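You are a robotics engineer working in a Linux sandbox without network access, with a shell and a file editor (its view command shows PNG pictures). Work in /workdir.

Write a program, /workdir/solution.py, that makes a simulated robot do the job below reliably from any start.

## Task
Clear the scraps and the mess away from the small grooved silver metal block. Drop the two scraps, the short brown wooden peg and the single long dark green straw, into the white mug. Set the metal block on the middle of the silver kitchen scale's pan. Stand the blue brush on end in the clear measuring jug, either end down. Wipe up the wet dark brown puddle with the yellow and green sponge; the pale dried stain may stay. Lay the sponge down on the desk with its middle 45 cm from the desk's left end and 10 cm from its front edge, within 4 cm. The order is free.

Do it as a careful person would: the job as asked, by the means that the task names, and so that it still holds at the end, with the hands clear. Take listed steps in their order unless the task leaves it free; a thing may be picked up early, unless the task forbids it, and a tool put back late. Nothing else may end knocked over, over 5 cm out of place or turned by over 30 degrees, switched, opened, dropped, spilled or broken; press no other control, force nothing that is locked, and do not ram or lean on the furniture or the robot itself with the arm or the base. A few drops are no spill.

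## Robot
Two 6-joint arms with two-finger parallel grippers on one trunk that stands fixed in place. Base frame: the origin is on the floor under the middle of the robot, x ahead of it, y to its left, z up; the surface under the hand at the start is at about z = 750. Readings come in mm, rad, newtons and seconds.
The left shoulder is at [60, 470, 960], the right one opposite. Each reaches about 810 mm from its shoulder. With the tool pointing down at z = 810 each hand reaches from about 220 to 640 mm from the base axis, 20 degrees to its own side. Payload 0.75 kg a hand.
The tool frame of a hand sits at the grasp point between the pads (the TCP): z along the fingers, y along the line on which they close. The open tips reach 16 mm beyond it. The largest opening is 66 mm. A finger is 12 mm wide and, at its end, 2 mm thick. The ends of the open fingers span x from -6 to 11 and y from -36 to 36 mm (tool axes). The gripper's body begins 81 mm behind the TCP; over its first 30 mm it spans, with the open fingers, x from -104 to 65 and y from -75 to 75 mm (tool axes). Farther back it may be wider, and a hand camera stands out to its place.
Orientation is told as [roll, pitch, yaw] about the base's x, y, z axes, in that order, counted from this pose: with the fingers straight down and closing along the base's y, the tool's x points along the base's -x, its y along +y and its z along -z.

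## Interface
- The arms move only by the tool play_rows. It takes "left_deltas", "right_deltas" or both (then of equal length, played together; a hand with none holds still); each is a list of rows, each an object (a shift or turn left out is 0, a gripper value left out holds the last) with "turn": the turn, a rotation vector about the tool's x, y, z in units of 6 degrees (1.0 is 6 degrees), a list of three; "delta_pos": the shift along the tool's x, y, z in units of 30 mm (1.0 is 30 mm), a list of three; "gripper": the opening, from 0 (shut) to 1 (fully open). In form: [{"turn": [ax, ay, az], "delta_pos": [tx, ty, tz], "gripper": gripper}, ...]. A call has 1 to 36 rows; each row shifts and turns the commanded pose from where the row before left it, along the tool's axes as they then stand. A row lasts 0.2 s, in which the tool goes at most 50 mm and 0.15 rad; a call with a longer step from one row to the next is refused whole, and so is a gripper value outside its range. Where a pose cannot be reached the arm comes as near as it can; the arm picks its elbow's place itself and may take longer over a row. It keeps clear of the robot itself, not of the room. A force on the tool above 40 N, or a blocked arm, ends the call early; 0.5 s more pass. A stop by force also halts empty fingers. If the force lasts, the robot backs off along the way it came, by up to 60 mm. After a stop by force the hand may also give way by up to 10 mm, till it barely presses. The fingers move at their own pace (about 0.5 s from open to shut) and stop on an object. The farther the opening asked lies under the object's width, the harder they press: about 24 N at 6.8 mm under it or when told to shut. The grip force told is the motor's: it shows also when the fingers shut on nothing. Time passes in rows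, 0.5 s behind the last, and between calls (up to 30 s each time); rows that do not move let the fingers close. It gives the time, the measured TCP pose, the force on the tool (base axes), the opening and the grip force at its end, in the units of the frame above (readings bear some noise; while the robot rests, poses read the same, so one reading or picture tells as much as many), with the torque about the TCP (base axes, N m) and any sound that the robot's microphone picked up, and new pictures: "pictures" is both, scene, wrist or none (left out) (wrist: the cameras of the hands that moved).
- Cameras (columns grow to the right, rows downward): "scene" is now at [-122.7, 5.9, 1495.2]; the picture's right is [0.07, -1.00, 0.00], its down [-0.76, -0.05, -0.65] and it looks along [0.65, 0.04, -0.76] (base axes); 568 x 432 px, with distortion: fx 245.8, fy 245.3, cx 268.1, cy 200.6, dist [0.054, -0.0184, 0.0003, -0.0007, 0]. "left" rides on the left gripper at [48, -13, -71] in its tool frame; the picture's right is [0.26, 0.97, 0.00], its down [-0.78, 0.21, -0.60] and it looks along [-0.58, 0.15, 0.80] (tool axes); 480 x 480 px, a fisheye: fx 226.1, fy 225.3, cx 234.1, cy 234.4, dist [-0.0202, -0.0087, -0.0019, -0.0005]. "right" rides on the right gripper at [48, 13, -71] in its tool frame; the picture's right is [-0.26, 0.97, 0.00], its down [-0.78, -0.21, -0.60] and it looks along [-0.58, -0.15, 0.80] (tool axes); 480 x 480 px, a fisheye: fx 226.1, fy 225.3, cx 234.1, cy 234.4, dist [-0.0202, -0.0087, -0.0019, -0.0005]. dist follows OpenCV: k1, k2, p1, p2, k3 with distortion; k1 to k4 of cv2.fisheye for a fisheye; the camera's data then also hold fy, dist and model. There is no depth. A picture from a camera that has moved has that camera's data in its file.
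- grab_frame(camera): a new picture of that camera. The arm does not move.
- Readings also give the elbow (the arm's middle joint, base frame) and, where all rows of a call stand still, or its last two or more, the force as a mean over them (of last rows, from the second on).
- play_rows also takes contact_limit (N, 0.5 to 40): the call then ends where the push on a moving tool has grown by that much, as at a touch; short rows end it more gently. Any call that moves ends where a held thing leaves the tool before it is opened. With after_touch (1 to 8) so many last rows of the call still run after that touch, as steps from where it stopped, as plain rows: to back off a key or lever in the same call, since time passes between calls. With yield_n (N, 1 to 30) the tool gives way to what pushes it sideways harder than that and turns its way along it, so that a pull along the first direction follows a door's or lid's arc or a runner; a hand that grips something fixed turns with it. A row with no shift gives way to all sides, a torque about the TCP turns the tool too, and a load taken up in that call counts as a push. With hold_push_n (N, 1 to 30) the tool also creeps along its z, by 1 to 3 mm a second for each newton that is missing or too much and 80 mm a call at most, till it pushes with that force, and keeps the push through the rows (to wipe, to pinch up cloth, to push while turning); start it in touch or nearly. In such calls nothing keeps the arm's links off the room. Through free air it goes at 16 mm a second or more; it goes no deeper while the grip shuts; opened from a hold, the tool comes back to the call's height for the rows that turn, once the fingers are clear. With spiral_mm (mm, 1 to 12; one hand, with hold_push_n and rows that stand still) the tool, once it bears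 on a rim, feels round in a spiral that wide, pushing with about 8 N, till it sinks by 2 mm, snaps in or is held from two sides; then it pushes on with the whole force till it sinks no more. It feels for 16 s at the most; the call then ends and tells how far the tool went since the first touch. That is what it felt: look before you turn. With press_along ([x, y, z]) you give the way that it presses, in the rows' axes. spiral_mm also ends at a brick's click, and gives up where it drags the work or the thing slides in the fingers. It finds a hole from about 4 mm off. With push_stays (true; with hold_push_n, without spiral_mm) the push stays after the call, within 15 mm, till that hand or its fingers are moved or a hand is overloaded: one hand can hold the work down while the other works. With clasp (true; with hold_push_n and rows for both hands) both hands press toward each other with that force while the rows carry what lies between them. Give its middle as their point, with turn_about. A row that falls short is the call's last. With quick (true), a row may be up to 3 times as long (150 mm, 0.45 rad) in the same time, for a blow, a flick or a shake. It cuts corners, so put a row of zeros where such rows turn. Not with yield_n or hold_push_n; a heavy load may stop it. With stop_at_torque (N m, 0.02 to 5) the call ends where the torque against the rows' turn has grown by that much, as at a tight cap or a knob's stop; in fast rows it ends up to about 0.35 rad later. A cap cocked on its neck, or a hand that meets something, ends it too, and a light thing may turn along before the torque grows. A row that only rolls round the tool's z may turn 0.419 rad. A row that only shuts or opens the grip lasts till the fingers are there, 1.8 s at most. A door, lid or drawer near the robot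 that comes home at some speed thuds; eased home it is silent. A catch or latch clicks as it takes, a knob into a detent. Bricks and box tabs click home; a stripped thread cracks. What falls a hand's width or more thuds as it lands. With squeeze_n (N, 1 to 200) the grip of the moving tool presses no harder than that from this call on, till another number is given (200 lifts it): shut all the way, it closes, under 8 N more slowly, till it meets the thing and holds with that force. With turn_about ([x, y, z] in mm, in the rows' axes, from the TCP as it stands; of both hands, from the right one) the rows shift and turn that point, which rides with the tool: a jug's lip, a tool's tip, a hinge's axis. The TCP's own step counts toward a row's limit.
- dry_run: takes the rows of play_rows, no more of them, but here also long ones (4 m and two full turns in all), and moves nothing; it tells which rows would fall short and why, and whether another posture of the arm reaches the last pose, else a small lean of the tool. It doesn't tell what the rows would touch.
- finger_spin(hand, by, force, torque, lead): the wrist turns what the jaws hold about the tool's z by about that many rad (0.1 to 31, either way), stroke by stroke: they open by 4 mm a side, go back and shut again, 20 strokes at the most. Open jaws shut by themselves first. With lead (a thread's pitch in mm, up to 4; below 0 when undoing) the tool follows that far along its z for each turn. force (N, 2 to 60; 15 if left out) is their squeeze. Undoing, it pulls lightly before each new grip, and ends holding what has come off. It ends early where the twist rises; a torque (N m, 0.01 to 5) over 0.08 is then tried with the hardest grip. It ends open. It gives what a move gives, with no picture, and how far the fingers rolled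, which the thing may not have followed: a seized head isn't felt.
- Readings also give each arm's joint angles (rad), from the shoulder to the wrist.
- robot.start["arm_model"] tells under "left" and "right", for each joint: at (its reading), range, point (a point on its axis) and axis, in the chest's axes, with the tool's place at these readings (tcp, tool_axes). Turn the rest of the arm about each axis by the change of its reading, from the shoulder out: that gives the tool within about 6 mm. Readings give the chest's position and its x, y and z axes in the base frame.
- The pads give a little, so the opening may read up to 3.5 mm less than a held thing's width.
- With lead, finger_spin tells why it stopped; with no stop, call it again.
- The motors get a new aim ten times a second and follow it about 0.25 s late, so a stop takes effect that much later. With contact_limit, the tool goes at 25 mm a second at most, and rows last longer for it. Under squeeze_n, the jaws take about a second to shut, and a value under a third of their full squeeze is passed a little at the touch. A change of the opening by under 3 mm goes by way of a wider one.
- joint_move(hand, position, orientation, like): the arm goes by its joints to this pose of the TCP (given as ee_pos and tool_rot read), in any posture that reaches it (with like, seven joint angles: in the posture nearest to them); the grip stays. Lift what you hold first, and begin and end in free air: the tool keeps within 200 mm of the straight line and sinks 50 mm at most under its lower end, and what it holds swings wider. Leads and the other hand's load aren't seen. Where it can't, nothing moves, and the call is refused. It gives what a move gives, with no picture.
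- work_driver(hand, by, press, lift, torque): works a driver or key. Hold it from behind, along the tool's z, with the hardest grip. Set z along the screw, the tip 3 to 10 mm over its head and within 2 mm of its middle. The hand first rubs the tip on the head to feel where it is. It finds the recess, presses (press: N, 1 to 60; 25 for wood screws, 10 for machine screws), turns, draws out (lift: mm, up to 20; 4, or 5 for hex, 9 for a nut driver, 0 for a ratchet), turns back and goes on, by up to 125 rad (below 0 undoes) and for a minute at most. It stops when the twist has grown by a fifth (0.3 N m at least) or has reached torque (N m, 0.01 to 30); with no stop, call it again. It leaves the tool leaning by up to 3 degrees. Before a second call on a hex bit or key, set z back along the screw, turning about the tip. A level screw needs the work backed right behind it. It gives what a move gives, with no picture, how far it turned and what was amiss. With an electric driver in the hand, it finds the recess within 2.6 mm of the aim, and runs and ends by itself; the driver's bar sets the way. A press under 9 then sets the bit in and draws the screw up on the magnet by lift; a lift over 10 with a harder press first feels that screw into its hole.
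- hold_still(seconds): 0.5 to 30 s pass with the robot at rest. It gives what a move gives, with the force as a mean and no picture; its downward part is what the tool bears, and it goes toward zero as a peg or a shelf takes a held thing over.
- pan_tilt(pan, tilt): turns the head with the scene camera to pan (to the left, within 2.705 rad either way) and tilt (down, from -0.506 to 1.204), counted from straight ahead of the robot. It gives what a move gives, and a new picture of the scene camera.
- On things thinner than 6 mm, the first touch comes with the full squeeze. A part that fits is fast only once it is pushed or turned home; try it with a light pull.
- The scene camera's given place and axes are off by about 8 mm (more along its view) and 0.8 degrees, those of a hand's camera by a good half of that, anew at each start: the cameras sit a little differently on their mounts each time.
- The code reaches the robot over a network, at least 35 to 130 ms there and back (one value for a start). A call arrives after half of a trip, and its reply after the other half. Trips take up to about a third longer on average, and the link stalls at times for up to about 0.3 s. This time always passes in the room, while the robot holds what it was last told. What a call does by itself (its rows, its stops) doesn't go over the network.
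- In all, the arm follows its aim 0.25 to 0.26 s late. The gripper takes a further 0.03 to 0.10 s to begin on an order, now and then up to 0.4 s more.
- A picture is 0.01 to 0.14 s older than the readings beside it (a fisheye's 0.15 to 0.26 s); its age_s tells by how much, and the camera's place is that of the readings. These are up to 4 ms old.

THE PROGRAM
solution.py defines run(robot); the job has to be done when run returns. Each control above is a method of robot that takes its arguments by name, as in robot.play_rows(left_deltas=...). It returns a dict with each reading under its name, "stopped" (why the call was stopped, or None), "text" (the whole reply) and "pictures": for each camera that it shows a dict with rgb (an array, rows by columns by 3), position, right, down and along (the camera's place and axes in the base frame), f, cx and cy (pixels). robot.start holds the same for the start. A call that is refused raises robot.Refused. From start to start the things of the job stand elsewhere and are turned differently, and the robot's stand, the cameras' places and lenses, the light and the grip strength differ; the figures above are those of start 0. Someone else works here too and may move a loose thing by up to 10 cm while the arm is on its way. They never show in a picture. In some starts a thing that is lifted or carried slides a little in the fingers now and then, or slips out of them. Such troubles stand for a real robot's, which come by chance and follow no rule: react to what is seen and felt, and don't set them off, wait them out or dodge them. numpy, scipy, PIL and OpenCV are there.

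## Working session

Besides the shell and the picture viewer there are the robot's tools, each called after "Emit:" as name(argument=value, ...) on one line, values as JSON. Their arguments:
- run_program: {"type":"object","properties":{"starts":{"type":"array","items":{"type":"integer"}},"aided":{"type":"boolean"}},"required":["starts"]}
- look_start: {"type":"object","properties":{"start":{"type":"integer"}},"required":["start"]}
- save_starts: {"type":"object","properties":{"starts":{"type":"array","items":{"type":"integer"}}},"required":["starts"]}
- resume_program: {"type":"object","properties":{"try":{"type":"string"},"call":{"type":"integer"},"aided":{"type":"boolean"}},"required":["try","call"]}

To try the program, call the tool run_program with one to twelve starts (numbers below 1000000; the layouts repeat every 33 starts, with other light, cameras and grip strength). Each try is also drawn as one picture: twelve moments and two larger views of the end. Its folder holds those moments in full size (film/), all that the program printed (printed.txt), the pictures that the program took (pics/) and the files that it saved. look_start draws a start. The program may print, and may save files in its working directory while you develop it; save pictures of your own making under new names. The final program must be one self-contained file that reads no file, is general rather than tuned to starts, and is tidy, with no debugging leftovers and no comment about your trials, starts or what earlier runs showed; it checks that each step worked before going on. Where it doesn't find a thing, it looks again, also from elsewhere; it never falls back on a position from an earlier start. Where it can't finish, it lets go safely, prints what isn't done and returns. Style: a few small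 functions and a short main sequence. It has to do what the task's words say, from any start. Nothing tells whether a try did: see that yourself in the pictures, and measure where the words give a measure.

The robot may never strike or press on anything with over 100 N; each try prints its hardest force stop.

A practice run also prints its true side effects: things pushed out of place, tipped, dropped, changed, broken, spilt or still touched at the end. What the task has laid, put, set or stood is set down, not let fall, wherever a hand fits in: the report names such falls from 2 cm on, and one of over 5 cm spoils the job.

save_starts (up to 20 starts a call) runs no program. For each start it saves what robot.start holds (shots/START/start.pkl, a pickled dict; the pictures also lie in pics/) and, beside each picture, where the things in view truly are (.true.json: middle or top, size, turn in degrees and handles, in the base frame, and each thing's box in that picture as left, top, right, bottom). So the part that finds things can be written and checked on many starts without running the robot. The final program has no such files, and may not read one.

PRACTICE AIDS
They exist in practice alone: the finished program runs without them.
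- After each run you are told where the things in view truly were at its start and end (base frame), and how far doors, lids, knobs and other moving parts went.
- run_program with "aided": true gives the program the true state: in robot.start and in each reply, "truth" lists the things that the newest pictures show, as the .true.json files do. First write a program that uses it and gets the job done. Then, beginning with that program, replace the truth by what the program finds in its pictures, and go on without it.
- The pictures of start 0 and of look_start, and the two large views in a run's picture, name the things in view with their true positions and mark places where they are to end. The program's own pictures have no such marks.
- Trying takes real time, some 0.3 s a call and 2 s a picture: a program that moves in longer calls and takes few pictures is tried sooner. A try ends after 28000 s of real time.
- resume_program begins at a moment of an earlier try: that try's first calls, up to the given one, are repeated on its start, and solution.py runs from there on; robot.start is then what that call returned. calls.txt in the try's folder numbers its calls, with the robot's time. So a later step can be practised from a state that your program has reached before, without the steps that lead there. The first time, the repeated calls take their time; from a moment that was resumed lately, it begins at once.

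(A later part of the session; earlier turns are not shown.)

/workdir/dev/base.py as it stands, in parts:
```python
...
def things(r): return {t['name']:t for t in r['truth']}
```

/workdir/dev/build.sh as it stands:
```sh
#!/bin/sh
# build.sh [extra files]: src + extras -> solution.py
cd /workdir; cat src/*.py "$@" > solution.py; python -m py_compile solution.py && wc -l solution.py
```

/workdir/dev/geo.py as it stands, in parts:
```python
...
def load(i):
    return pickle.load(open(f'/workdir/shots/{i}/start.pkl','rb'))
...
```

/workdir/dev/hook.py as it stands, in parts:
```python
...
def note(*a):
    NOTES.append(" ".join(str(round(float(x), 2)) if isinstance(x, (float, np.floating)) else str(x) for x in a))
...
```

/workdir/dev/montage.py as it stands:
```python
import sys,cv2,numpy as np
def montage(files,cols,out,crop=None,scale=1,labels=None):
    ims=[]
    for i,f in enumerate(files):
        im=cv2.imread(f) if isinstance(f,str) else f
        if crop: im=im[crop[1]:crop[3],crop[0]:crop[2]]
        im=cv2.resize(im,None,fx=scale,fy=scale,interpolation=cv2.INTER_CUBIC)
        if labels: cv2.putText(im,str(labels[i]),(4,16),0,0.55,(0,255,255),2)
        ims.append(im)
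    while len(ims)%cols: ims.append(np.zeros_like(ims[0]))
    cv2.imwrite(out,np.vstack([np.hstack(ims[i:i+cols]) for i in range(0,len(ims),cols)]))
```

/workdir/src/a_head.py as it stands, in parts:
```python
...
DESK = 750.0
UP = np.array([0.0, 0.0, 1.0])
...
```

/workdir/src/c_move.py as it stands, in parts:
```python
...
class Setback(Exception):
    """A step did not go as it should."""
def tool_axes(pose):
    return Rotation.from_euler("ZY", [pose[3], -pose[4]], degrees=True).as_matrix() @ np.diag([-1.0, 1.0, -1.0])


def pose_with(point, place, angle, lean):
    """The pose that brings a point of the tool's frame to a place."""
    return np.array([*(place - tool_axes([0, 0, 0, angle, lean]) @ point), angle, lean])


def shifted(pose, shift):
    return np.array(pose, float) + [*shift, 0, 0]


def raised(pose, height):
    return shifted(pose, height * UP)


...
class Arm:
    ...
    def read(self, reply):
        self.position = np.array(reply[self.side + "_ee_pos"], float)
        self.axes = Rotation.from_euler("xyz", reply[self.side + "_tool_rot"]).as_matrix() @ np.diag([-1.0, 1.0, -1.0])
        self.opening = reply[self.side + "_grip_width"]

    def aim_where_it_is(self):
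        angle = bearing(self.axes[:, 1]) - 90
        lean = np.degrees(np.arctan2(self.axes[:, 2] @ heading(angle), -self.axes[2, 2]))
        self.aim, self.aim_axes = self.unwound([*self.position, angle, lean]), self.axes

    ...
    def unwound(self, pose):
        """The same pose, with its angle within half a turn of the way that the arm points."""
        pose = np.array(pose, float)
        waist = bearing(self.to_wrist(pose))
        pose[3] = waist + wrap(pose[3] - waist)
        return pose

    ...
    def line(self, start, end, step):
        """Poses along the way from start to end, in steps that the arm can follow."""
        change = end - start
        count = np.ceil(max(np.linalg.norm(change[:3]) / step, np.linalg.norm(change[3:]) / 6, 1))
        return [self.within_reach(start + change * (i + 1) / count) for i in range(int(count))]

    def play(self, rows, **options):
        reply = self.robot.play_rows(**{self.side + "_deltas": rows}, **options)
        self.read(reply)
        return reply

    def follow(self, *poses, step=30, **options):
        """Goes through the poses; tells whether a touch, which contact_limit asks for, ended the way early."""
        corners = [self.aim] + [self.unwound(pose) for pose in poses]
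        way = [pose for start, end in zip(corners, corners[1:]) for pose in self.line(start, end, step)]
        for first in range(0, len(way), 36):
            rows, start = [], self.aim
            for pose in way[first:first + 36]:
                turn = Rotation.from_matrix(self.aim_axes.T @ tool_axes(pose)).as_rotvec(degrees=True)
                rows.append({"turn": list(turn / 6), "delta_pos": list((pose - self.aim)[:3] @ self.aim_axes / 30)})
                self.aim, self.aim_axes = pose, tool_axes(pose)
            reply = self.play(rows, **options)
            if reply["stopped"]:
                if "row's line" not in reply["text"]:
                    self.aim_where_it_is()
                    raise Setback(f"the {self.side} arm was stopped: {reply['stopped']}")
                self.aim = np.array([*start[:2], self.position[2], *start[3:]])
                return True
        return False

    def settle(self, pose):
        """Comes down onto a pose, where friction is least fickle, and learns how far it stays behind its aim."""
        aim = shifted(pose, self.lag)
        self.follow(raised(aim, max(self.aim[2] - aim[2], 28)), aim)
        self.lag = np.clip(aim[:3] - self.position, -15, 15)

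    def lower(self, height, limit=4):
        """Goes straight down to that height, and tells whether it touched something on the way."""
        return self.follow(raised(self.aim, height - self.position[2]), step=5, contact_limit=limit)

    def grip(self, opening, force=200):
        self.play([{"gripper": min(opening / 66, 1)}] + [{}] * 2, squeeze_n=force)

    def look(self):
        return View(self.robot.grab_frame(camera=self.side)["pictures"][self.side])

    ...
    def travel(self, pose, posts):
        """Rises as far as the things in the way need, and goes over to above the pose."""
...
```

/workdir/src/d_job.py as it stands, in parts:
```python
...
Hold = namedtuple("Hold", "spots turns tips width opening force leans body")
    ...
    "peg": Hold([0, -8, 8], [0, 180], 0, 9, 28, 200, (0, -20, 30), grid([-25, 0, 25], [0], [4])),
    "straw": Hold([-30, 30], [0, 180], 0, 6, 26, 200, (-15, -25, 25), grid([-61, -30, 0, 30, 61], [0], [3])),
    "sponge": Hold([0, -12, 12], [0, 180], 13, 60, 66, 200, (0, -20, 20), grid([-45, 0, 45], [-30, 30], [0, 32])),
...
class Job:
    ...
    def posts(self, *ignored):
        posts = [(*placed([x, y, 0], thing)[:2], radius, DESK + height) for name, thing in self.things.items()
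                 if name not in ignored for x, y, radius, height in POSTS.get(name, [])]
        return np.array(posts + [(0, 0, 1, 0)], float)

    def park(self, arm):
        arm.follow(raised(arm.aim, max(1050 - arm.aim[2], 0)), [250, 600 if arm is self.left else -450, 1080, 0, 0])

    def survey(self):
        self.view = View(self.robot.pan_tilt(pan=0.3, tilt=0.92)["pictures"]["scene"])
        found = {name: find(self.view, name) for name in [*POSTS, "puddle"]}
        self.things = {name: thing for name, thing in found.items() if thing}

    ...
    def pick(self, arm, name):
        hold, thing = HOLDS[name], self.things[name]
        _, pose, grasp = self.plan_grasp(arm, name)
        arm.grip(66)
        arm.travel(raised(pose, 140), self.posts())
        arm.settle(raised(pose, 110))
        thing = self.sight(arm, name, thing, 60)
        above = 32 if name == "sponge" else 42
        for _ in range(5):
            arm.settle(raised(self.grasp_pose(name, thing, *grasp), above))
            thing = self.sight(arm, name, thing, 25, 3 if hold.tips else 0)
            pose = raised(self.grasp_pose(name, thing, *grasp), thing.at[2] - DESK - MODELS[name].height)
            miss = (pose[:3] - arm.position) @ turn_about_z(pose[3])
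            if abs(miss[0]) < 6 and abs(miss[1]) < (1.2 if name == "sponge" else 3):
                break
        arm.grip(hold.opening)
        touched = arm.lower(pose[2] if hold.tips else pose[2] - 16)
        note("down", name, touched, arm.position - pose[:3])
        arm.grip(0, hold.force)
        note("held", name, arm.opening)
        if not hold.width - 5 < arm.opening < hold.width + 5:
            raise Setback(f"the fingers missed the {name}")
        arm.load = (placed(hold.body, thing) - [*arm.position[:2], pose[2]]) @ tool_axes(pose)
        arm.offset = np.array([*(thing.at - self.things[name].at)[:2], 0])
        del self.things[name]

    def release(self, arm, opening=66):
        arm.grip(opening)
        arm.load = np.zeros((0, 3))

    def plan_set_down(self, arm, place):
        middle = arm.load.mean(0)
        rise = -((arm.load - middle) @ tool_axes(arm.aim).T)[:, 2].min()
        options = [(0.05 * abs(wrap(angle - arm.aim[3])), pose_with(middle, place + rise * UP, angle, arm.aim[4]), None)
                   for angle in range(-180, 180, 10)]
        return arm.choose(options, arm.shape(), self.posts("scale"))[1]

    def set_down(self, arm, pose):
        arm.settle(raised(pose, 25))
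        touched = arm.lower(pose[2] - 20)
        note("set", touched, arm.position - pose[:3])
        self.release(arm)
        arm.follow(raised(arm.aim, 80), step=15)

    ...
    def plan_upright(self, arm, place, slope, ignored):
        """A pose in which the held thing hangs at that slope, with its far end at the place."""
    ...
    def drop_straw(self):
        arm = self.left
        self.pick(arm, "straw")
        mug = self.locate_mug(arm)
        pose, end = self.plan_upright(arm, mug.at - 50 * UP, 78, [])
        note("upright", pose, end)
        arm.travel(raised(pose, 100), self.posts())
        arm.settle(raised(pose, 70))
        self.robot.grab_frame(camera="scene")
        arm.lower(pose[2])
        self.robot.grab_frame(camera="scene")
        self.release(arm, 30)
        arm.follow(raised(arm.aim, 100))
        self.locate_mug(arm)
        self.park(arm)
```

View /workdir/runs/008_start0/film.png

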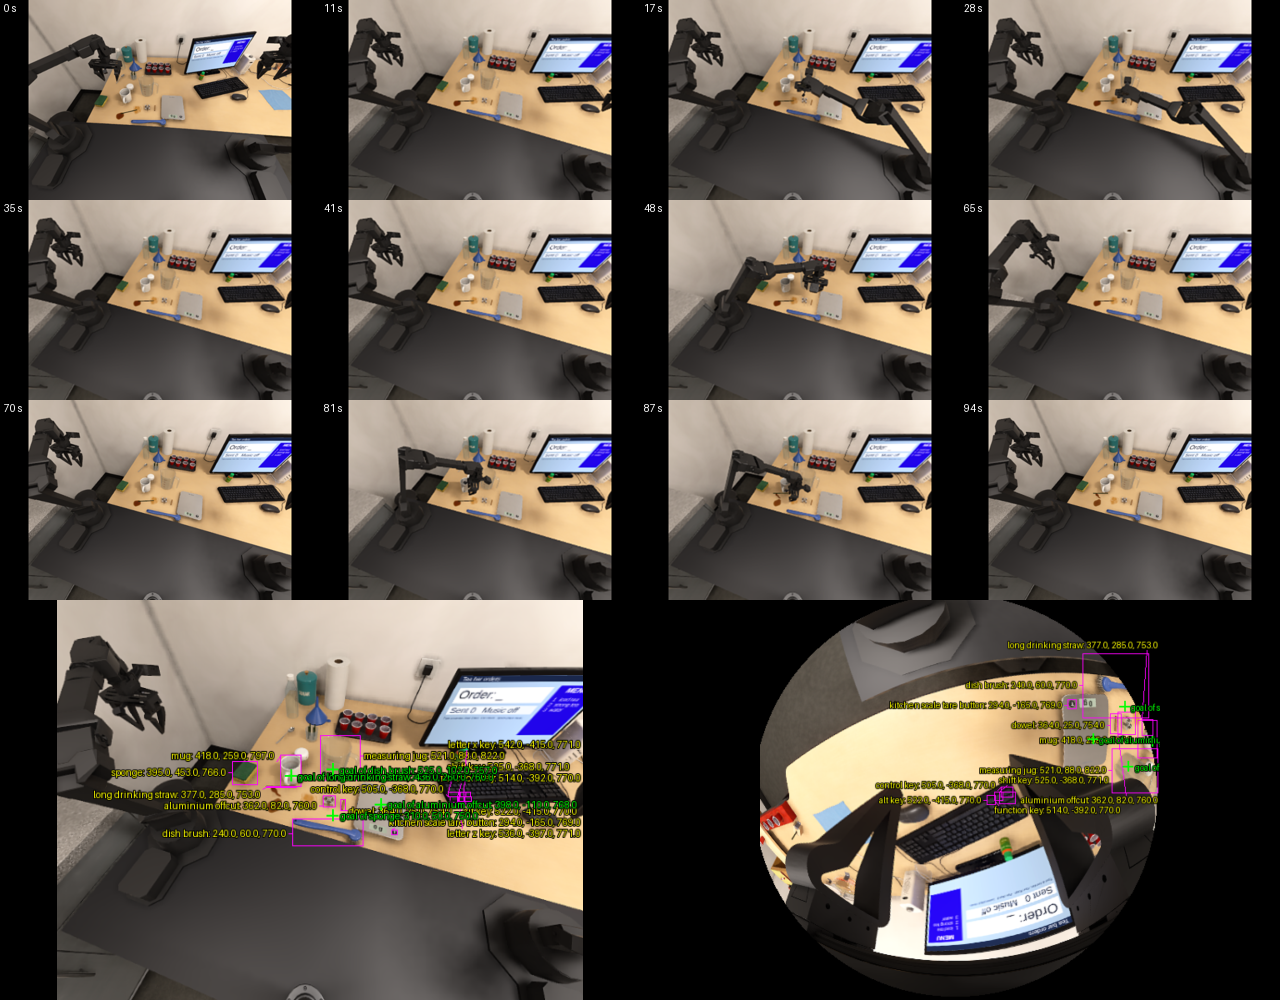

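```bash
cd /workdir; cat > dev/show.py <<'E'
import sys,pickle,numpy as np,glob
np.set_printoptions(precision=1,suppress=True,linewidth=200)
d=glob.glob(f'/workdir/runs/{sys.argv[1]}')[0]; L=pickle.load(open(d+'/log.pkl','rb'))
a,b=int(sys.argv[2]),int(sys.argv[3])
for i,(n,k,r) in enumerate(L):
    if not a<=i<=b: continue
    h='right' if 'right_deltas' in k else 'left'
    if h+'_ee_pos' not in r: print(i,n,k); continue
    rows=k.get(h+'_deltas',[])
    print(i,n[:4],h[0],len(rows),{x:y for x,y in k.items() if 'deltas' not in x},'t',r['t'],'p',np.array(r[h+'_ee_pos']),'F',np.array(r[h+'_wrist_force']),'w',r[h+'_grip_width'],r[h+'_grip_force'],'q',np.degrees(r[h+'_joint angles'])[[0,1,3,4,5,6]].round(),(r['stopped'] or '')[:75])
E
cat > dev/pics.py <<'E'
import sys,pickle,numpy as np,glob,cv2
sys.path.insert(0,'/workdir/dev')
from montage import montage
# pics.py run:call,call run:call ... 
ims=[];lab=[]
for a in sys.argv[1:]:
    d,c=a.split(':'); L=pickle.load(open(glob.glob(f'/workdir/runs/{d}')[0]+'/log.pkl','rb'))
    for i in c.split(','):
        for n,p in L[int(i)][2]['pictures'].items():
            im=p['rgb'][...,::-1].copy()
            if n=='scene': im=cv2.resize(im[50:290,150:390],(480,480),interpolation=cv2.INTER_CUBIC)
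            ims.append(im); lab.append(d.split('_')[-1]+':'+i)
montage(ims,min(3,len(ims)),'/workdir/view/m.png',labels=lab)
E
python dev/show.py 008_start0 4 46; python dev/pics.py 008_start0:7,9,25,38,40,42
```

```text
4 play r 3 {'squeeze_n': 200} t 11.3 p [ 252.1 -450.1 1078.7] F [7.7 0.1 5.9] w 65.9 0.2 q [  6. -31. 115.   0.  96.   6.] 
5 play r 20 {} t 15.9 p [357.7  73.5 904. ] F [-11.3 -30.1  -5.4] w 65.9 0.1 q [ 68.  54.  37. -22.  79.  63.] 
6 play r 2 {} t 17.0 p [359.8  78.6 880.4] F [3.8 8.1 5.3] w 65.9 0.1 q [ 68.  56.  37. -23.  76.  64.] 
7 grab_frame {'camera': 'right'}
8 play r 4 {} t 18.8 p [361.1  80.8 812. ] F [3.  8.9 5.7] w 65.9 0.0 q [ 68.  60.  43. -24.  66.  67.] 
9 grab_frame {'camera': 'right'}
10 play r 2 {} t 20.1 p [367.2  77.9 806.4] F [-10.5 -24.5   3.1] w 65.9 0.1 q [ 67.  61.  41. -23.  67.  66.] 
11 grab_frame {'camera': 'right'}
12 play r 3 {'squeeze_n': 200} t 21.7 p [368.8  79.  806.4] F [-1.6 -3.1  3.4] w 59.9 0.0 q [ 67.  61.  41. -24.  67.  66.] 
13 play r 9 {'contact_limit': 4} t 23.0 p [369.1  78.7 801.5] F [ 6.4 16.   0. ] w 59.9 0.2 q [ 67.  62.  41. -24.  67.  66.] stopped in row 4 (right hand): the force on the tool changed by as much as 
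14 play r 3 {'squeeze_n': 200} t 24.6 p [367.8  76.9 799.9] F [-1.1 -1.6 -0.8] w 0.0 16.8 q [ 67.  62.  41. -24.  67.  66.] 
15 play l 3 {'squeeze_n': 200} t 25.8 p [ 247.6  600.  1079. ] F [ 0.3 -2.1 -1.3] w 65.9 0.0 q [-35. -25. 111.   1.  94. -35.] 
16 play l 2 {} t 26.8 p [ 247.6  600.  1079.1] F [ 0.7 -0.8 -0.7] w 65.9 0.1 q [-35. -25. 111.   1.  94. -35.] 
17 play r 3 {'squeeze_n': 200} t 28.4 p [368.   77.  800.3] F [ 4.3 11.3 -0.9] w 65.5 0.1 q [ 67.  62.  41. -24.  67.  66.] 
18 play r 28 {} t 34.7 p [ 253.3 -447.7 1096.1] F [9.2 2.7 5.3] w 65.5 0.0 q [  7. -31. 111.  -0.  99.   6.] 
19 pan_ l 0 {'pan': 0.3, 'tilt': 0.92} t 35.8 p [ 247.4  600.  1079.1] F [ 0.2 -0.7 -0.8] w 65.9 0.1 q [-35. -25. 111.   1.  94. -35.] 
20 play l 3 {'squeeze_n': 200} t 41.1 p [ 247.4  600.  1079. ] F [-0.8 -0.6 -0.6] w 65.9 0.1 q [-35. -25. 111.   1.  94. -35.] 
21 play l 31 {} t 47.9 p [361.5  30.2 905.5] F [-12.7  20.   -3.5] w 65.9 0.0 q [  56.   40.   59.   -1.   81. -122.] 
22 play l 2 {} t 48.9 p [363.2  27.4 880.3] F [ 2.3 -4.2  5.9] w 65.9 0.0 q [  56.   41.   61.   -1.   77. -122.] 
23 grab_frame {'camera': 'left'}
24 play l 4 {} t 51.6 p [368.6  16.5 807.9] F [ 3.1 -5.1  4.6] w 65.9 0.2 q [  56.   49.   61.   -1.   70. -125.] 
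25 grab_frame {'camera': 'left'}
26 play l 3 {'squeeze_n': 200} t 53.4 p [368.3  16.6 806.3] F [ 0.2 -0.8  3.3] w 28.1 0.0 q [  56.   49.   61.   -1.   70. -125.] 
27 play l 12 {'contact_limit': 4} t 54.5 p [368.5  16.5 803.5] F [-0.6  0.6 -2. ] w 28.1 0.1 q [  56.   50.   61.   -1.   69. -125.] stopped in row 2 (left hand): the force on the tool changed by as much as w
28 play l 3 {'squeeze_n': 200} t 55.9 p [368.5  16.5 803.6] F [ 1.5 -0.9 -1.3] w 0.0 18.8 q [  56.   50.   61.   -1.   69. -125.] 
29 play l 3 {'squeeze_n': 200} t 57.5 p [368.4  16.5 803.7] F [ 1.   0.  -1.2] w 65.5 0.0 q [  56.   50.   61.   -1.   69. -125.] 
30 play l 36 {} t 65.3 p [ 262.   525.1 1076.5] F [7.4 0.8 1.5] w 65.5 0.1 q [-16. -28. 114.   1.  94. -39.] 
31 play l 4 {} t 66.7 p [ 243.   597.7 1078.9] F [-6.9 -6.4 -7.8] w 65.5 0.0 q [-36. -25. 111.   1.  94. -36.] 
32 play r 3 {'squeeze_n': 200} t 67.9 p [ 250.8 -449.5 1095.1] F [-0.7  0.5 -0.5] w 65.5 0.1 q [  6. -31. 112.  -0. 100.   6.] 
33 play r 2 {} t 68.9 p [ 250.8 -449.5 1095.1] F [0.2 0.5 0.4] w 65.5 0.1 q [  6. -31. 112.  -0. 100.   6.] 
34 pan_ l 0 {'pan': 0.3, 'tilt': 0.92} t 70.0 p [ 243.5  599.5 1079.5] F [-5.2 -6.4 -4.5] w 65.5 0.1 q [-36. -25. 111.   1.  94. -36.] 
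35 play l 3 {'squeeze_n': 200} t 75.9 p [ 244.2  599.7 1080.3] F [-3.6 -2.9 -2.1] w 65.5 0.0 q [-36. -25. 111.   1.  94. -36.] 
36 play l 17 {} t 79.9 p [331.9 185.5 913.4] F [-9.7 12.8 -2.7] w 65.5 0.0 q [ 49.  20.  92.  -5.  81. -19.] 
37 play l 3 {} t 81.1 p [328.9 180.3 883.1] F [ 1.8 -2.6  6.5] w 65.5 0.2 q [ 50.  23.  94.  -5.  76. -18.] 
38 grab_frame {'camera': 'left'}
39 play l 4 {} t 83.5 p [332.8 173.4 806.5] F [ 2.7 -3.1  4.3] w 65.5 0.1 q [ 50.  32.  96.  -6.  65. -17.] 
40 grab_frame {'camera': 'left'}
41 play l 2 {} t 85.0 p [329.2 177.2 806. ] F [ 3.9 -3.9  4.8] w 65.5 0.2 q [ 50.  31.  97.  -6.  65. -17.] 
42 grab_frame {'camera': 'left'}
43 play l 3 {'squeeze_n': 200} t 86.6 p [328.8 177.4 805.1] F [ 3.  -3.3  4.1] w 65.5 0.0 q [ 50.  31.  97.  -6.  65. -17.] 
44 play l 24 {} t 92.2 p [ 243.5  598.6 1078.7] F [-7.1 -6.6 -6.3] w 65.5 0.0 q [-36. -25. 111.   1.  95. -36.] 
45 play r 3 {'squeeze_n': 200} t 93.4 p [ 251.1 -449.2 1095.6] F [-1.   0.2 -0.9] w 65.5 0.1 q [  6. -31. 112.  -0. 100.   6.] 
46 play r 2 {} t 94.4 p [ 251.1 -449.2 1095.6] F [-0.6  0.4 -0.9] w 65.5 0.0 q [  6. -31. 112.  -0. 100.   6.] 
```

View /workdir/view/m.png

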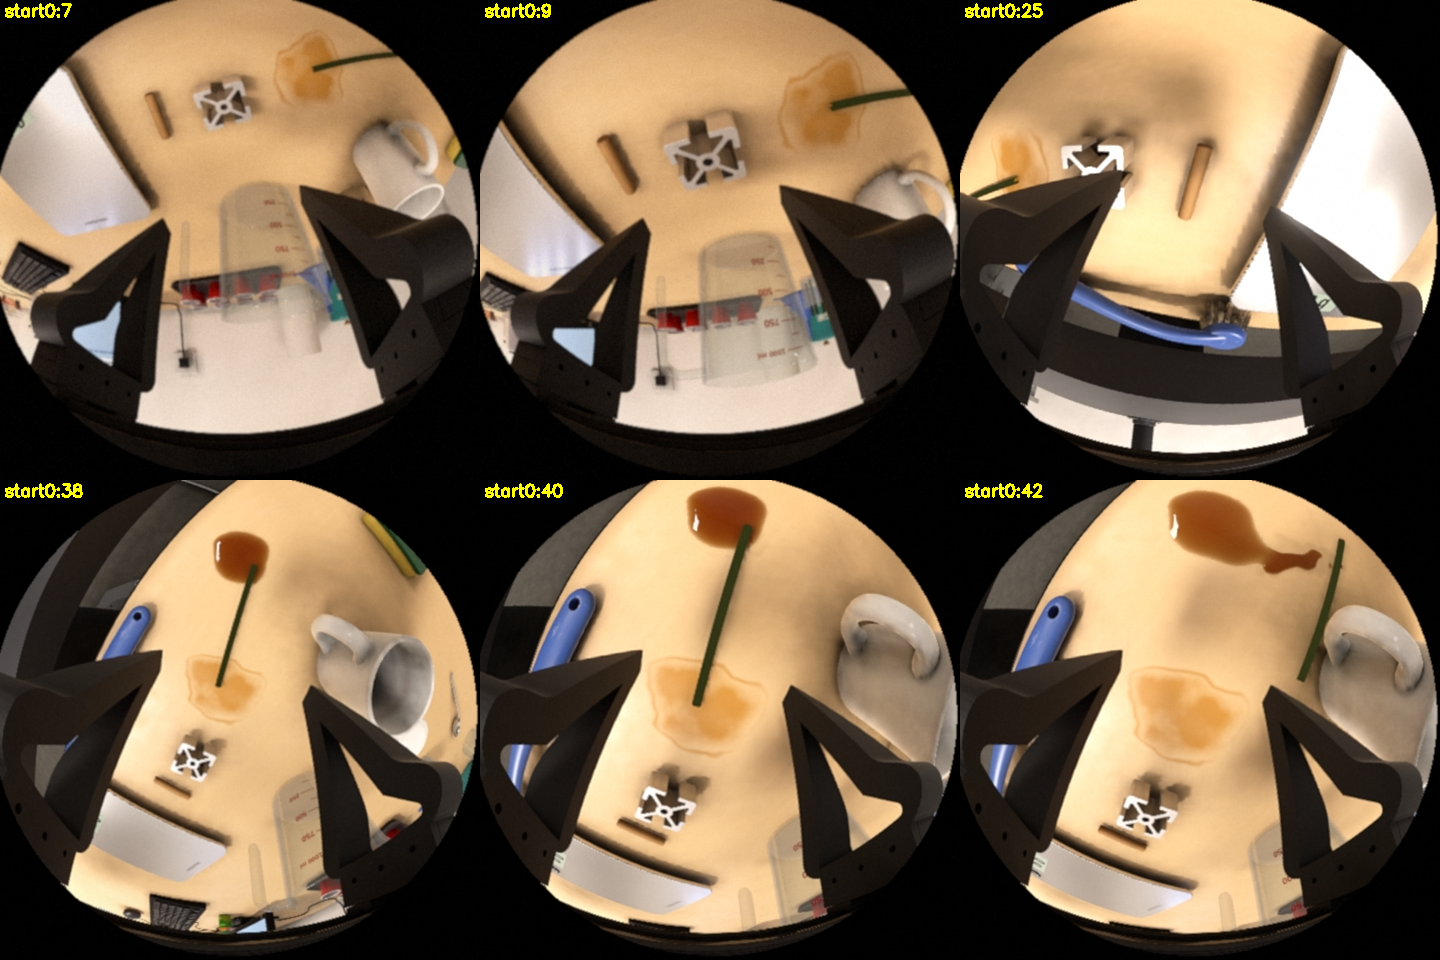

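```bash
cd /workdir; python - <<'E'
s=open('src/c_move.py').read()
a=s.index('    def follow('); b=s.index('    def settle(')
s=s[:a]+'''    def follow(self, *poses, step=30):
        """Goes through the poses in straight lines."""
        corners = [self.aim] + [self.unwound(pose) for pose in poses]
        way = [pose for start, end in zip(corners, corners[1:]) for pose in self.line(start, end, step)]
        for first in range(0, len(way), 36):
            rows = []
            for pose in way[first:first + 36]:
                turn = Rotation.from_matrix(self.aim_axes.T @ tool_axes(pose)).as_rotvec(degrees=True)
                rows.append({"turn": list(turn / 6), "delta_pos": list((pose - self.aim)[:3] @ self.aim_axes / 30)})
                self.aim, self.aim_axes = pose, tool_axes(pose)
            reply = self.play(rows)
            if reply["stopped"]:
                self.aim_where_it_is()
                raise Setback(f"the {self.side} arm was stopped: {reply['stopped']}")

'''+s[b:]
a=s.index('    def lower('); b=s.index('    def grip(')
s=s[:a]+'''    def lower(self, height, free):
        """Goes straight down to a height, feeling its way from the height free on; tells whether it touched.

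        A touch shows in the tool staying behind its aim, which tells more than the force does with these joints.
        """
        self.follow(raised(self.aim, min(free - self.position[2], -3)), step=12)
        behind = self.position[2] - self.aim[2]
        while self.position[2] > height + 1:
            self.follow(raised(self.aim, -min(3, self.position[2] - height)))
            note("      low", self.position, self.position[2] - self.aim[2] - behind, np.array(self.force))
            if self.position[2] - self.aim[2] > behind + 3.5:
                return True
        return False

'''+s[b:]
s=s.replace('''        self.opening = reply[self.side + "_grip_width"]
''','''        self.opening = reply[self.side + "_grip_width"]
        self.force = reply[self.side + "_wrist_force"]
''')
open('src/c_move.py','w').write(s)
s=open('src/d_job.py').read()
s=s.replace("touched = arm.lower(pose[2] if hold.tips else pose[2] - 16)","touched = arm.lower(pose[2] if hold.tips else pose[2] - 16, pose[2] + (24 if hold.tips else 16))")
s=s.replace("touched = arm.lower(pose[2] - 20)","touched = arm.lower(pose[2] - 20, pose[2] + 15)")
s=s.replace("        arm.lower(pose[2])\n","        arm.lower(pose[2], pose[2] + 6)\n")
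s=s.replace('Hold([-30, 30]','Hold([-30, 30, -40, 40, -50, 50]')
s+='''    def wipe(self):
        arm = self.left
        self.pick(arm, "sponge")
        puddle = self.things["puddle"].at + arm.offset
        middle = arm.load.mean(0)
        pose = pose_with(middle, puddle + 15 * UP, -90, arm.aim[4])
        arm.travel(raised(pose, 100), self.posts())
        arm.settle(shifted(pose, [0, -90, 100]))
        arm.look()
        arm.settle(shifted(pose, [0, 30, 25]))
        note("touch", arm.lower(pose[2] - 20, pose[2] + 15), arm.position - pose[:3])
        self.robot.grab_frame(camera="scene")
        start = arm.aim
        arm.follow(shifted(start, [0, -60, 0]), step=10)
        note("wiped", arm.position - pose[:3], arm.force, arm.opening)
        arm.follow(raised(arm.aim, 120))
        arm.settle(shifted(pose, [0, -90, 100]))
        arm.look()
        arm.settle(shifted(pose, [0, -30, 25]))
        note("touch", arm.lower(pose[2] - 20, pose[2] + 15), arm.position - pose[:3])
        start = arm.aim
        arm.follow(shifted(start, [0, 60, 0]), start, shifted(start, [0, 60, 0]), start, step=10)
        note("wiped", arm.position - pose[:3], arm.force, arm.opening)
        arm.follow(raised(arm.aim, 120))
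        arm.settle(shifted(pose, [0, -90, 100]))
        arm.look()
        pose = self.plan_set_down(arm, np.array([310, 50, DESK]))
        arm.travel(raised(pose, 60), self.posts())
        self.set_down(arm, pose)
        self.park(arm)

    def stand_brush(self):
        arm = self.left
        self.pick(arm, "brush")
        arm.follow(raised(arm.aim, 100), step=12)
        self.robot.grab_frame(camera="scene")
        jug = self.things["jug"]
        pose, end = self.plan_upright(arm, jug.at + arm.offset + 8 * UP, 88, [])
        note("upright", pose, end)
        arm.travel(raised(pose, 200), self.posts())
        arm.settle(raised(pose, 170))
        self.robot.grab_frame(camera="scene")
        note("touch", arm.lower(pose[2] - 25, pose[2] + 25), arm.position - pose[:3])
        self.robot.grab_frame(camera="scene")
        self.release(arm)
        self.robot.grab_frame(camera="scene")
        arm.follow(shifted(arm.aim, -90 * tool_axes(arm.aim)[:, 2] + 20 * UP), step=10)
        self.park(arm)


'''
s=s.replace("\n\n\n    def wipe","\n\n    def wipe")
open('src/d_job.py','w').write(s)
E
cat > dev/exp4.py <<'E'
def run(robot):
    job = Job(robot)
    job.park(job.left); job.park(job.right)
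    for step in (job.weigh_block, job.drop_peg, job.drop_straw, job.wipe, job.stand_brush):
      for attempt in range(2):
        job.survey()
        try:
            step()
            break
        except Setback as why:
            print(why)
            for arm in (job.left, job.right):
                job.release(arm); job.park(arm)
    job.survey()
E
dev/build.sh dev/exp4.py dev/hook.py
```

```text
739 solution.py
```

Emit:
run_program(starts=[20], aided=true)

```text
start 20: the program crashed; ended at 220 s after 147 calls; force stops 0; side effects: sponge was laid on the spill, not wiped over it; picture: runs/009_start20/film.png
truly, at the start (base frame, mm): dowel middle [364.0, 25.0, 754.0], turned -90.0 degrees; mug middle [490.0, 361.0, 797.0], turned 92.0 degrees; long drinking straw middle [319.0, 218.0, 753.0], turned 20.0 degrees; aluminium offcut middle [351.0, 99.0, 760.0], turned 138.0 degrees; kitchen scale pan top [398.0, -110.0, 768.0], turned -90.0 degrees; dish brush middle [240.0, 60.0, 770.0], turned -90.0 degrees; measuring jug middle [527.0, 102.0, 822.0], turned 143.0 degrees; sponge middle [299.0, 404.0, 766.0]; desk front strip top [340.0, -450.0, 750.0], turned -90.0 degrees; kitchen scale tare button middle [294.0, -165.0, 769.0], slid to -0.0 (shut 0.0, open 2.0); kitchen scale middle [380.0, -110.0, 759.0], turned -90.0 degrees; dial middle [540.0, 250.0, 798.0], turned to 0.0 degrees (shut 0.0, open 355.0); kitchen timer middle [540.0, 250.0, 767.0], turned -90.0 degrees; short stirring straw middle [688.0, 262.0, 794.0], turned -90.0 degrees
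truly, at the end (base frame, mm): mug middle [491.0, 361.0, 797.0], turned 92.0 degrees; long drinking straw middle [510.0, 337.0, 848.0], turned 68.0 degrees; aluminium offcut middle [412.0, -107.0, 778.0], turned 174.0 degrees; kitchen scale pan top [398.0, -110.0, 768.0], turned -90.0 degrees; dish brush middle [240.0, 60.0, 770.0], turned -90.0 degrees; measuring jug middle [527.0, 102.0, 822.0], turned 143.0 degrees; sponge middle [299.0, 399.0, 783.0]; desk front strip top [340.0, -450.0, 750.0], turned -90.0 degrees; control key middle [505.0, -368.0, 770.0], slid to -0.0 (shut 0.0, open 3.0); function key middle [514.0, -392.0, 770.0], slid to -0.0 (shut 0.0, open 3.0); alt key middle [522.0, -415.0, 770.0], slid to -0.0 (shut 0.0, open 3.0); shift key middle [525.0, -368.0, 771.0], slid to -0.0 (shut 0.0, open 3.0); kitchen scale tare button middle [294.0, -165.0, 769.0], slid to -0.0 (shut 0.0, open 2.0); letter z key middle [536.0, -397.0, 771.0], slid to -0.0 (shut 0.0, open 3.0); letter x key middle [542.0, -415.0, 771.0], slid to -0.0 (shut 0.0, open 3.0); letter c key middle [548.0, -433.0, 771.0], slid to -0.0 (shut 0.0, open 3.0)
truly, parts that move: kitchen scale tare button slides from 0 (shut) to 2 (open) mm: -0 at the start, -0 to -0 on the way, -0 at the end; dial turns from 0 (shut) to 355 (open) degrees: 0 at the start, 0 to 0 on the way, 0 at the end; control key slides from 0 (shut) to 3 (open) mm: -0 at the start, -0 to -0 on the way, -0 at the end; function key slides from 0 (shut) to 3 (open) mm: -0 at the start, -0 to -0 on the way, -0 at the end; alt key slides from 0 (shut) to 3 (open) mm: -0 at the start, -0 to -0 on the way, -0 at the end; shift key slides from 0 (shut) to 3 (open) mm: -0 at the start, -0 to -0 on the way, -0 at the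 end; letter z key slides from 0 (shut) to 3 (open) mm: -0 at the start, -0 to -0 on the way, -0 at the end; letter x key slides from 0 (shut) to 3 (open) mm: -0 at the start, -0 to -0 on the way, -0 at the end
solution.py:377: RuntimeWarning: invalid value encountered in arccos
  twist = np.degrees(np.arccos(np.cross(forearm, fingers) @ heading(waist + 90) / np.sin(np.radians(bend))))
#87 the left hand's camera does not show the mug
#118 the left hand's camera does not show the mug
#142 the fingers missed the sponge
Traceback (most recent call last):
  File "solution.py", line 737, in run
    _run(spy)
    ~~~~^^^^^
  File "solution.py", line 697, in run
    step()
    ~~~~^^
  File "solution.py", line 642, in wipe
    self.pick(arm, "sponge")
    ~~~~~~~~~^^^^^^^^^^^^^^^
  File "solution.py", line 531, in pick
    hold, thing = HOLDS[name], self.things[name]
                               ~~~~~~~~~~~^^^^^^
KeyError: 'sponge'
```

```bash
cd /workdir; grep -v "find \(block\|peg\|straw\|sponge\|scale\|brush\|mug\|jug\|puddle\) [^d]*$" runs/009_start20/notes.txt | cut -c1-150
```

```text
#3 picture ['scene'] t 7.3
#7 picture ['right'] t 
   find block [354.2  95.  770. ] 47.5 1.21 d [ 6.2 -0.5  0. ]
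#9 picture ['right'] t 
   find block [357.2  97.8 761.1] 47.33 1.13 d [ 3.1  2.8 -8.9]
      low [349.8  93.1 781.5] -2.3 [-3.  -6.5  5.3]
      low [350.1  93.6 780.3] -0.5 [-0.1  1.6  5.2]
      low [350.3  92.8 775.4] -2.4 [-3.9 -5.   5. ]
      low [350.7  92.5 772.2] -2.6 [-4.5 -7.3  5.9]
      low [350.3  91.8 768.4] -3.4 [ -7.9 -16.3   5.3]
      low [350.7  92.6 768.4] -0.4 [-5.7 -8.9  8.3]
      low [350.8  92.7 768.3] 2.5 [ -8.2 -15.4   8.7]
      low [351.   92.8 768.3] 5.5 [-10.9 -20.5  13. ]
down block True [-4.1 -2.7  6.3]
held block 37.2
#23 picture ['right'] t 
   find scale [ 390.5 -108.7  768. ] 0.7 0.28 d [17.5  5.   0. ]
      low [ 411.1 -113.5  791. ] -0.5 [ 1.1 -0.8  5.4]
      low [ 411.2 -113.2  788.9] 0.4 [1.8 0.5 5.7]
      low [ 411.  -113.3  786. ] 0.5 [1.7 0.5 6.4]
      low [ 411.7 -112.3  786.1] 3.6 [-1.9 -1.8 11.2]
set True [0.8 1.6 6.1]
#33 picture ['scene'] t 49.8
#37 picture ['left'] t 
   find peg [366.3  15.5 755. ] 5.33 0.61 d [ 7.  -6.6  0. ]
#39 picture ['left'] t 
   find peg [366.1  17.5 755. ] 5.33 0.62 d [-0.2  2.   0. ]
#41 picture ['left'] t 
   find peg [365.5  17.  755. ] 3.5 0.62 d [-0.6 -0.5  0. ]
#43 picture ['left'] t 
   find peg [364.6  14.2 755. ] 4.0 0.6 d [-0.9 -2.8  0. ]
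#45 picture ['left'] t 
   find peg [365.   14.2 755. ] 2.17 0.59 d [ 0.4 -0.   0. ]
      low [364.5   9.2 782.9] -0.6 [ 2.3 -3.   4.4]
      low [364.6   9.4 779.6] -0.9 [ 3.2 -3.   4.7]
      low [364.6   9.5 776.5] -1.0 [ 1.5 -3.1  5. ]
      low [364.3   9.4 774.5] 0.0 [ 2.7 -3.2  5. ]
      low [364.3   9.7 770.6] -0.9 [ 1.5 -0.5  4.6]
      low [363.9  10.2 768.2] -0.3 [-3.3  5.8  7. ]
      low [363.9   9.9 768.1] 2.6 [-0.6  0.  11.6]
      low [363.9   9.8 768. ] 5.5 [-3.5  4.4 14.6]
down peg True [ 0.  -4.3  1.8]
held peg 7.8
#59 picture ['left'] t 
   find mug [490.1 330.9 839.8] 0.0 0.08 d [ 0.3 -6.8 -4.2]
#65 picture ['left'] t 
   find mug [490.2 331.3 842. ] 0.0 0.08 d [ 0.3 -6.4 -2. ]
#67 picture ['scene'] t 104.2
#71 picture ['left'] t 
   find straw [314.5 204.8 753. ] 114.4 0.87 d [ -2.2 -10.5   0. ]
#73 picture ['left'] t 
   find straw [312.  203.3 753. ] 114.8 0.86 d [-2.5 -1.5  0. ]
      low [329.  172.1 779.4] -0.8 [-1.6  0.4  4.9]
      low [329.2 171.7 776.4] -0.8 [ 1.7 -2.2  5.4]
      low [329.1 171.8 773.8] -0.4 [-0.5 -1.5  4.9]
      low [328.2 172.4 769.8] -1.4 [-3.1  3.3  4.8]
      low [328.7 172.3 766.5] -1.7 [-2.4  1.7  3.9]
      low [328.9 172.  764.3] -0.9 [-0.9  0.5  6.1]
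      low [329.1 172.  764.1] 1.9 [-3.4  2.2 11.3]
      low [329.2 172.  764. ] 4.8 [-0.7 -0.6 17.4]
down straw True [ 1.9  1.9 -0.8]
held straw 4.7
#87 picture ['left'] t 
PRINT #87 the left hand's camera does not show the mug
#88 heard: thud
#92 picture ['scene'] t 145.1
#96 picture ['left'] t 
   find straw [592.4 287.5 753. ] 168.13 0.75 d [ 5.  -6.2  0. ]
#98 picture ['left'] t 
   find straw [585.2 289.5 753. ] 167.73 0.76 d [-7.1  2.   0. ]
#100 picture ['left'] t 
   find straw [589.7 290.4 753. ] 168.13 0.74 d [4.5 0.9 0. ]
#102 picture ['left'] t 
   find straw [592.1 288.2 753. ] 168.53 0.77 d [ 2.4 -2.2  0. ]
      low [631.4 279.6 789.7] -0.1 [-7.8  2.6  4.2]
      low [630.2 280.2 784.8] -2.0 [-15.    5.6   4.3]
      low [630.3 280.2 782.7] -1.1 [-13.7   4.8   4.5]
      low [630.1 280.4 778.1] -2.7 [-20.1   7.    3.7]
      low [630.3 280.1 774.9] -2.9 [-19.6   7.5   4.4]
      low [631.2 279.8 773.9] -0.9 [-12.4   5.    4.7]
      low [631.3 279.7 770.8] -1.0 [-11.6   4.2   3.5]
      low [632.2 279.6 768.9] 0.1 [-6.1  2.1  6.2]
      low [632.3 279.6 768.7] 2.9 [-1.8  0.1  8.8]
      low [632.4 279.6 768.6] 5.8 [-6.3  2.7 10.8]
down straw True [ 1.4 -0.7  2.4]
held straw 4.7
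#118 picture ['left'] t 
PRINT #118 the left hand's camera does not show the mug
#123 picture ['scene'] t 188.1
#127 picture ['left'] t 
   find sponge [299.2 399.6 782. ] 127.4 0.72 d [ 3.1 -1.9  0. ]
#129 picture ['left'] t 
   find sponge [297.7 399.9 774.8] 127.2 0.76 d [-1.6  0.3 -7.2]
#131 picture ['left'] t 
   find sponge [296.8 400.7 778.2] 127.2 0.75 d [-0.9  0.8  3.4]
      low [296.7 399.7 796.2] -0.5 [ 0.3 -0.7  6.8]
      low [297.1 399.6 793.5] -0.2 [ 0.3 -0.6  8. ]
      low [297.4 399.9 790.6] -0.1 [-1.5 -0.5  7.6]
      low [298.1 399.9 787.5] -0.2 [ 1.2 -0.4  8. ]
      low [298.5 399.7 785. ] 0.3 [-1.   2.5  8.2]
      low [299.1 399.6 781.9] 0.2 [0.3 0.8 8.9]
      low [299.4 399.6 778.4] -0.3 [3.  0.  6.4]
      low [298.3 399.9 775. ] -0.7 [2.4 0.3 7.1]
down sponge False [ 0.   1.2 -0.2]
held sponge 10.5
PRINT #142 the fingers missed the sponge
#147 picture ['scene'] t 220.3
```

View /workdir/runs/009_start20/film.png

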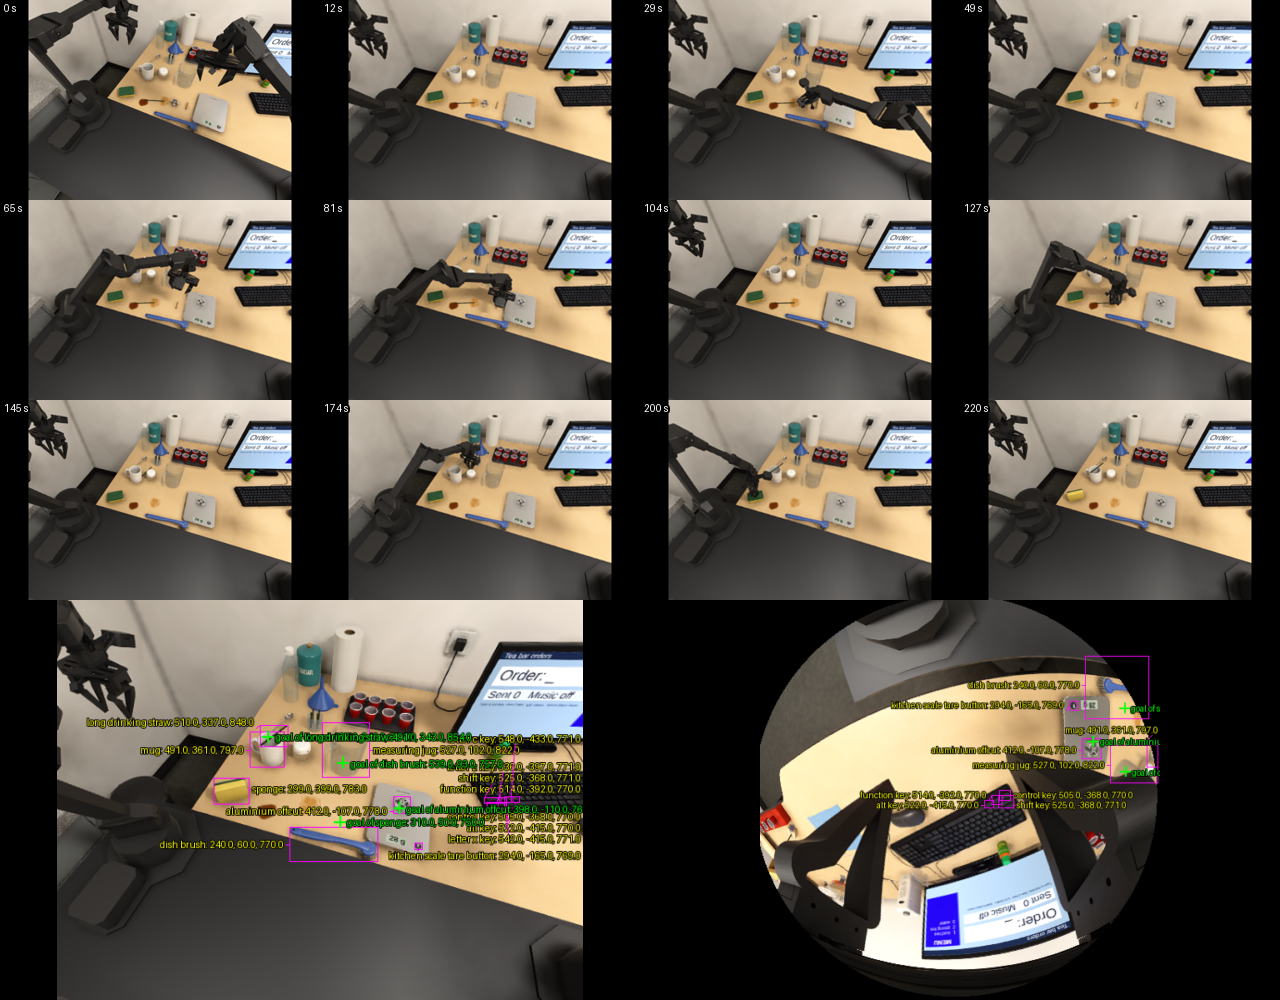

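```bash
cd /workdir; python dev/pics.py 009_start20:23,59,65,87,129,131; python dev/show.py 009_start20 139 145; python dev/show.py 009_start20 58 66
```

```text
139 play l 1 {} t 207.3 p [299.1 399.6 781.9] F [0.3 0.8 8.9] w 66.0 1.0 q [ 17.   9. 143.  -1.  27. -36.] 
140 play l 1 {} t 208.1 p [299.4 399.6 778.4] F [3.  0.  6.4] w 65.7 0.1 q [ 17.  10. 143.  -1.  26. -36.] 
141 play l 1 {} t 208.9 p [298.3 399.9 775. ] F [2.4 0.3 7.1] w 65.7 0.0 q [ 17.  10. 143.  -1.  25. -36.] 
142 play l 3 {'squeeze_n': 200} t 211.2 p [297.4 399.5 773.4] F [ 3.8 -0.4  4.8] w 10.5 28.6 q [ 17.  11. 143.  -1.  25. -36.] 
143 play l 3 {'squeeze_n': 200} t 212.7 p [296.9 399.4 773.4] F [-2.3  1.5  2.7] w 66.0 0.0 q [ 17.  11. 143.  -1.  25. -35.] 
144 play l 19 {} t 217.1 p [ 248.   597.9 1076. ] F [-6.7 -4.6 -7.3] w 66.0 0.1 q [-34. -25. 111.   0.  93. -35.] 
145 play r 3 {'squeeze_n': 200} t 218.3 p [ 248.  -451.  1078.5] F [ 0.5 -0.7 -0.8] w 66.0 0.0 q [  5. -32. 116.   1.  96.   4.] 
58 play l 3 {} t 91.8 p [545.4 317.  924.4] F [2.3 0.  4.6] w 7.8 33.5 q [18. 33. 68. -0. 79.  0.] 
59 grab_frame {'camera': 'left'}
60 play l 4 {} t 93.4 p [494.  335.7 881.5] F [ 3.3 -0.8  5.1] w 7.8 32.7 q [17. 25. 90. -0. 65.  0.] 
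61 play l 3 {} t 94.5 p [497.3 336.3 848.6] F [ 1.2 -1.4  7.4] w 7.8 33.0 q [17. 28. 92. -0. 59. -0.] 
62 play l 3 {'squeeze_n': 200} t 95.7 p [496.4 336.8 844. ] F [-4.   0.6  4.3] w 23.6 0.0 q [17. 29. 92. -0. 59. -0.] 
63 play l 6 {} t 97.5 p [545.6 321.  945.6] F [-16.7   5.4  -3.4] w 23.6 0.1 q [17. 32. 65. -0. 83. -0.] 
64 play l 3 {} t 98.6 p [545.6 320.9 915.5] F [1.6 0.1 5. ] w 23.6 0.0 q [17. 33. 69. -0. 77. -0.] 
65 grab_frame {'camera': 'left'}
66 play l 19 {} t 103.2 p [ 253.6  600.8 1078.4] F [9.  5.6 4. ] w 23.6 0.1 q [-34. -23. 110.   0.  94. -34.] 
```

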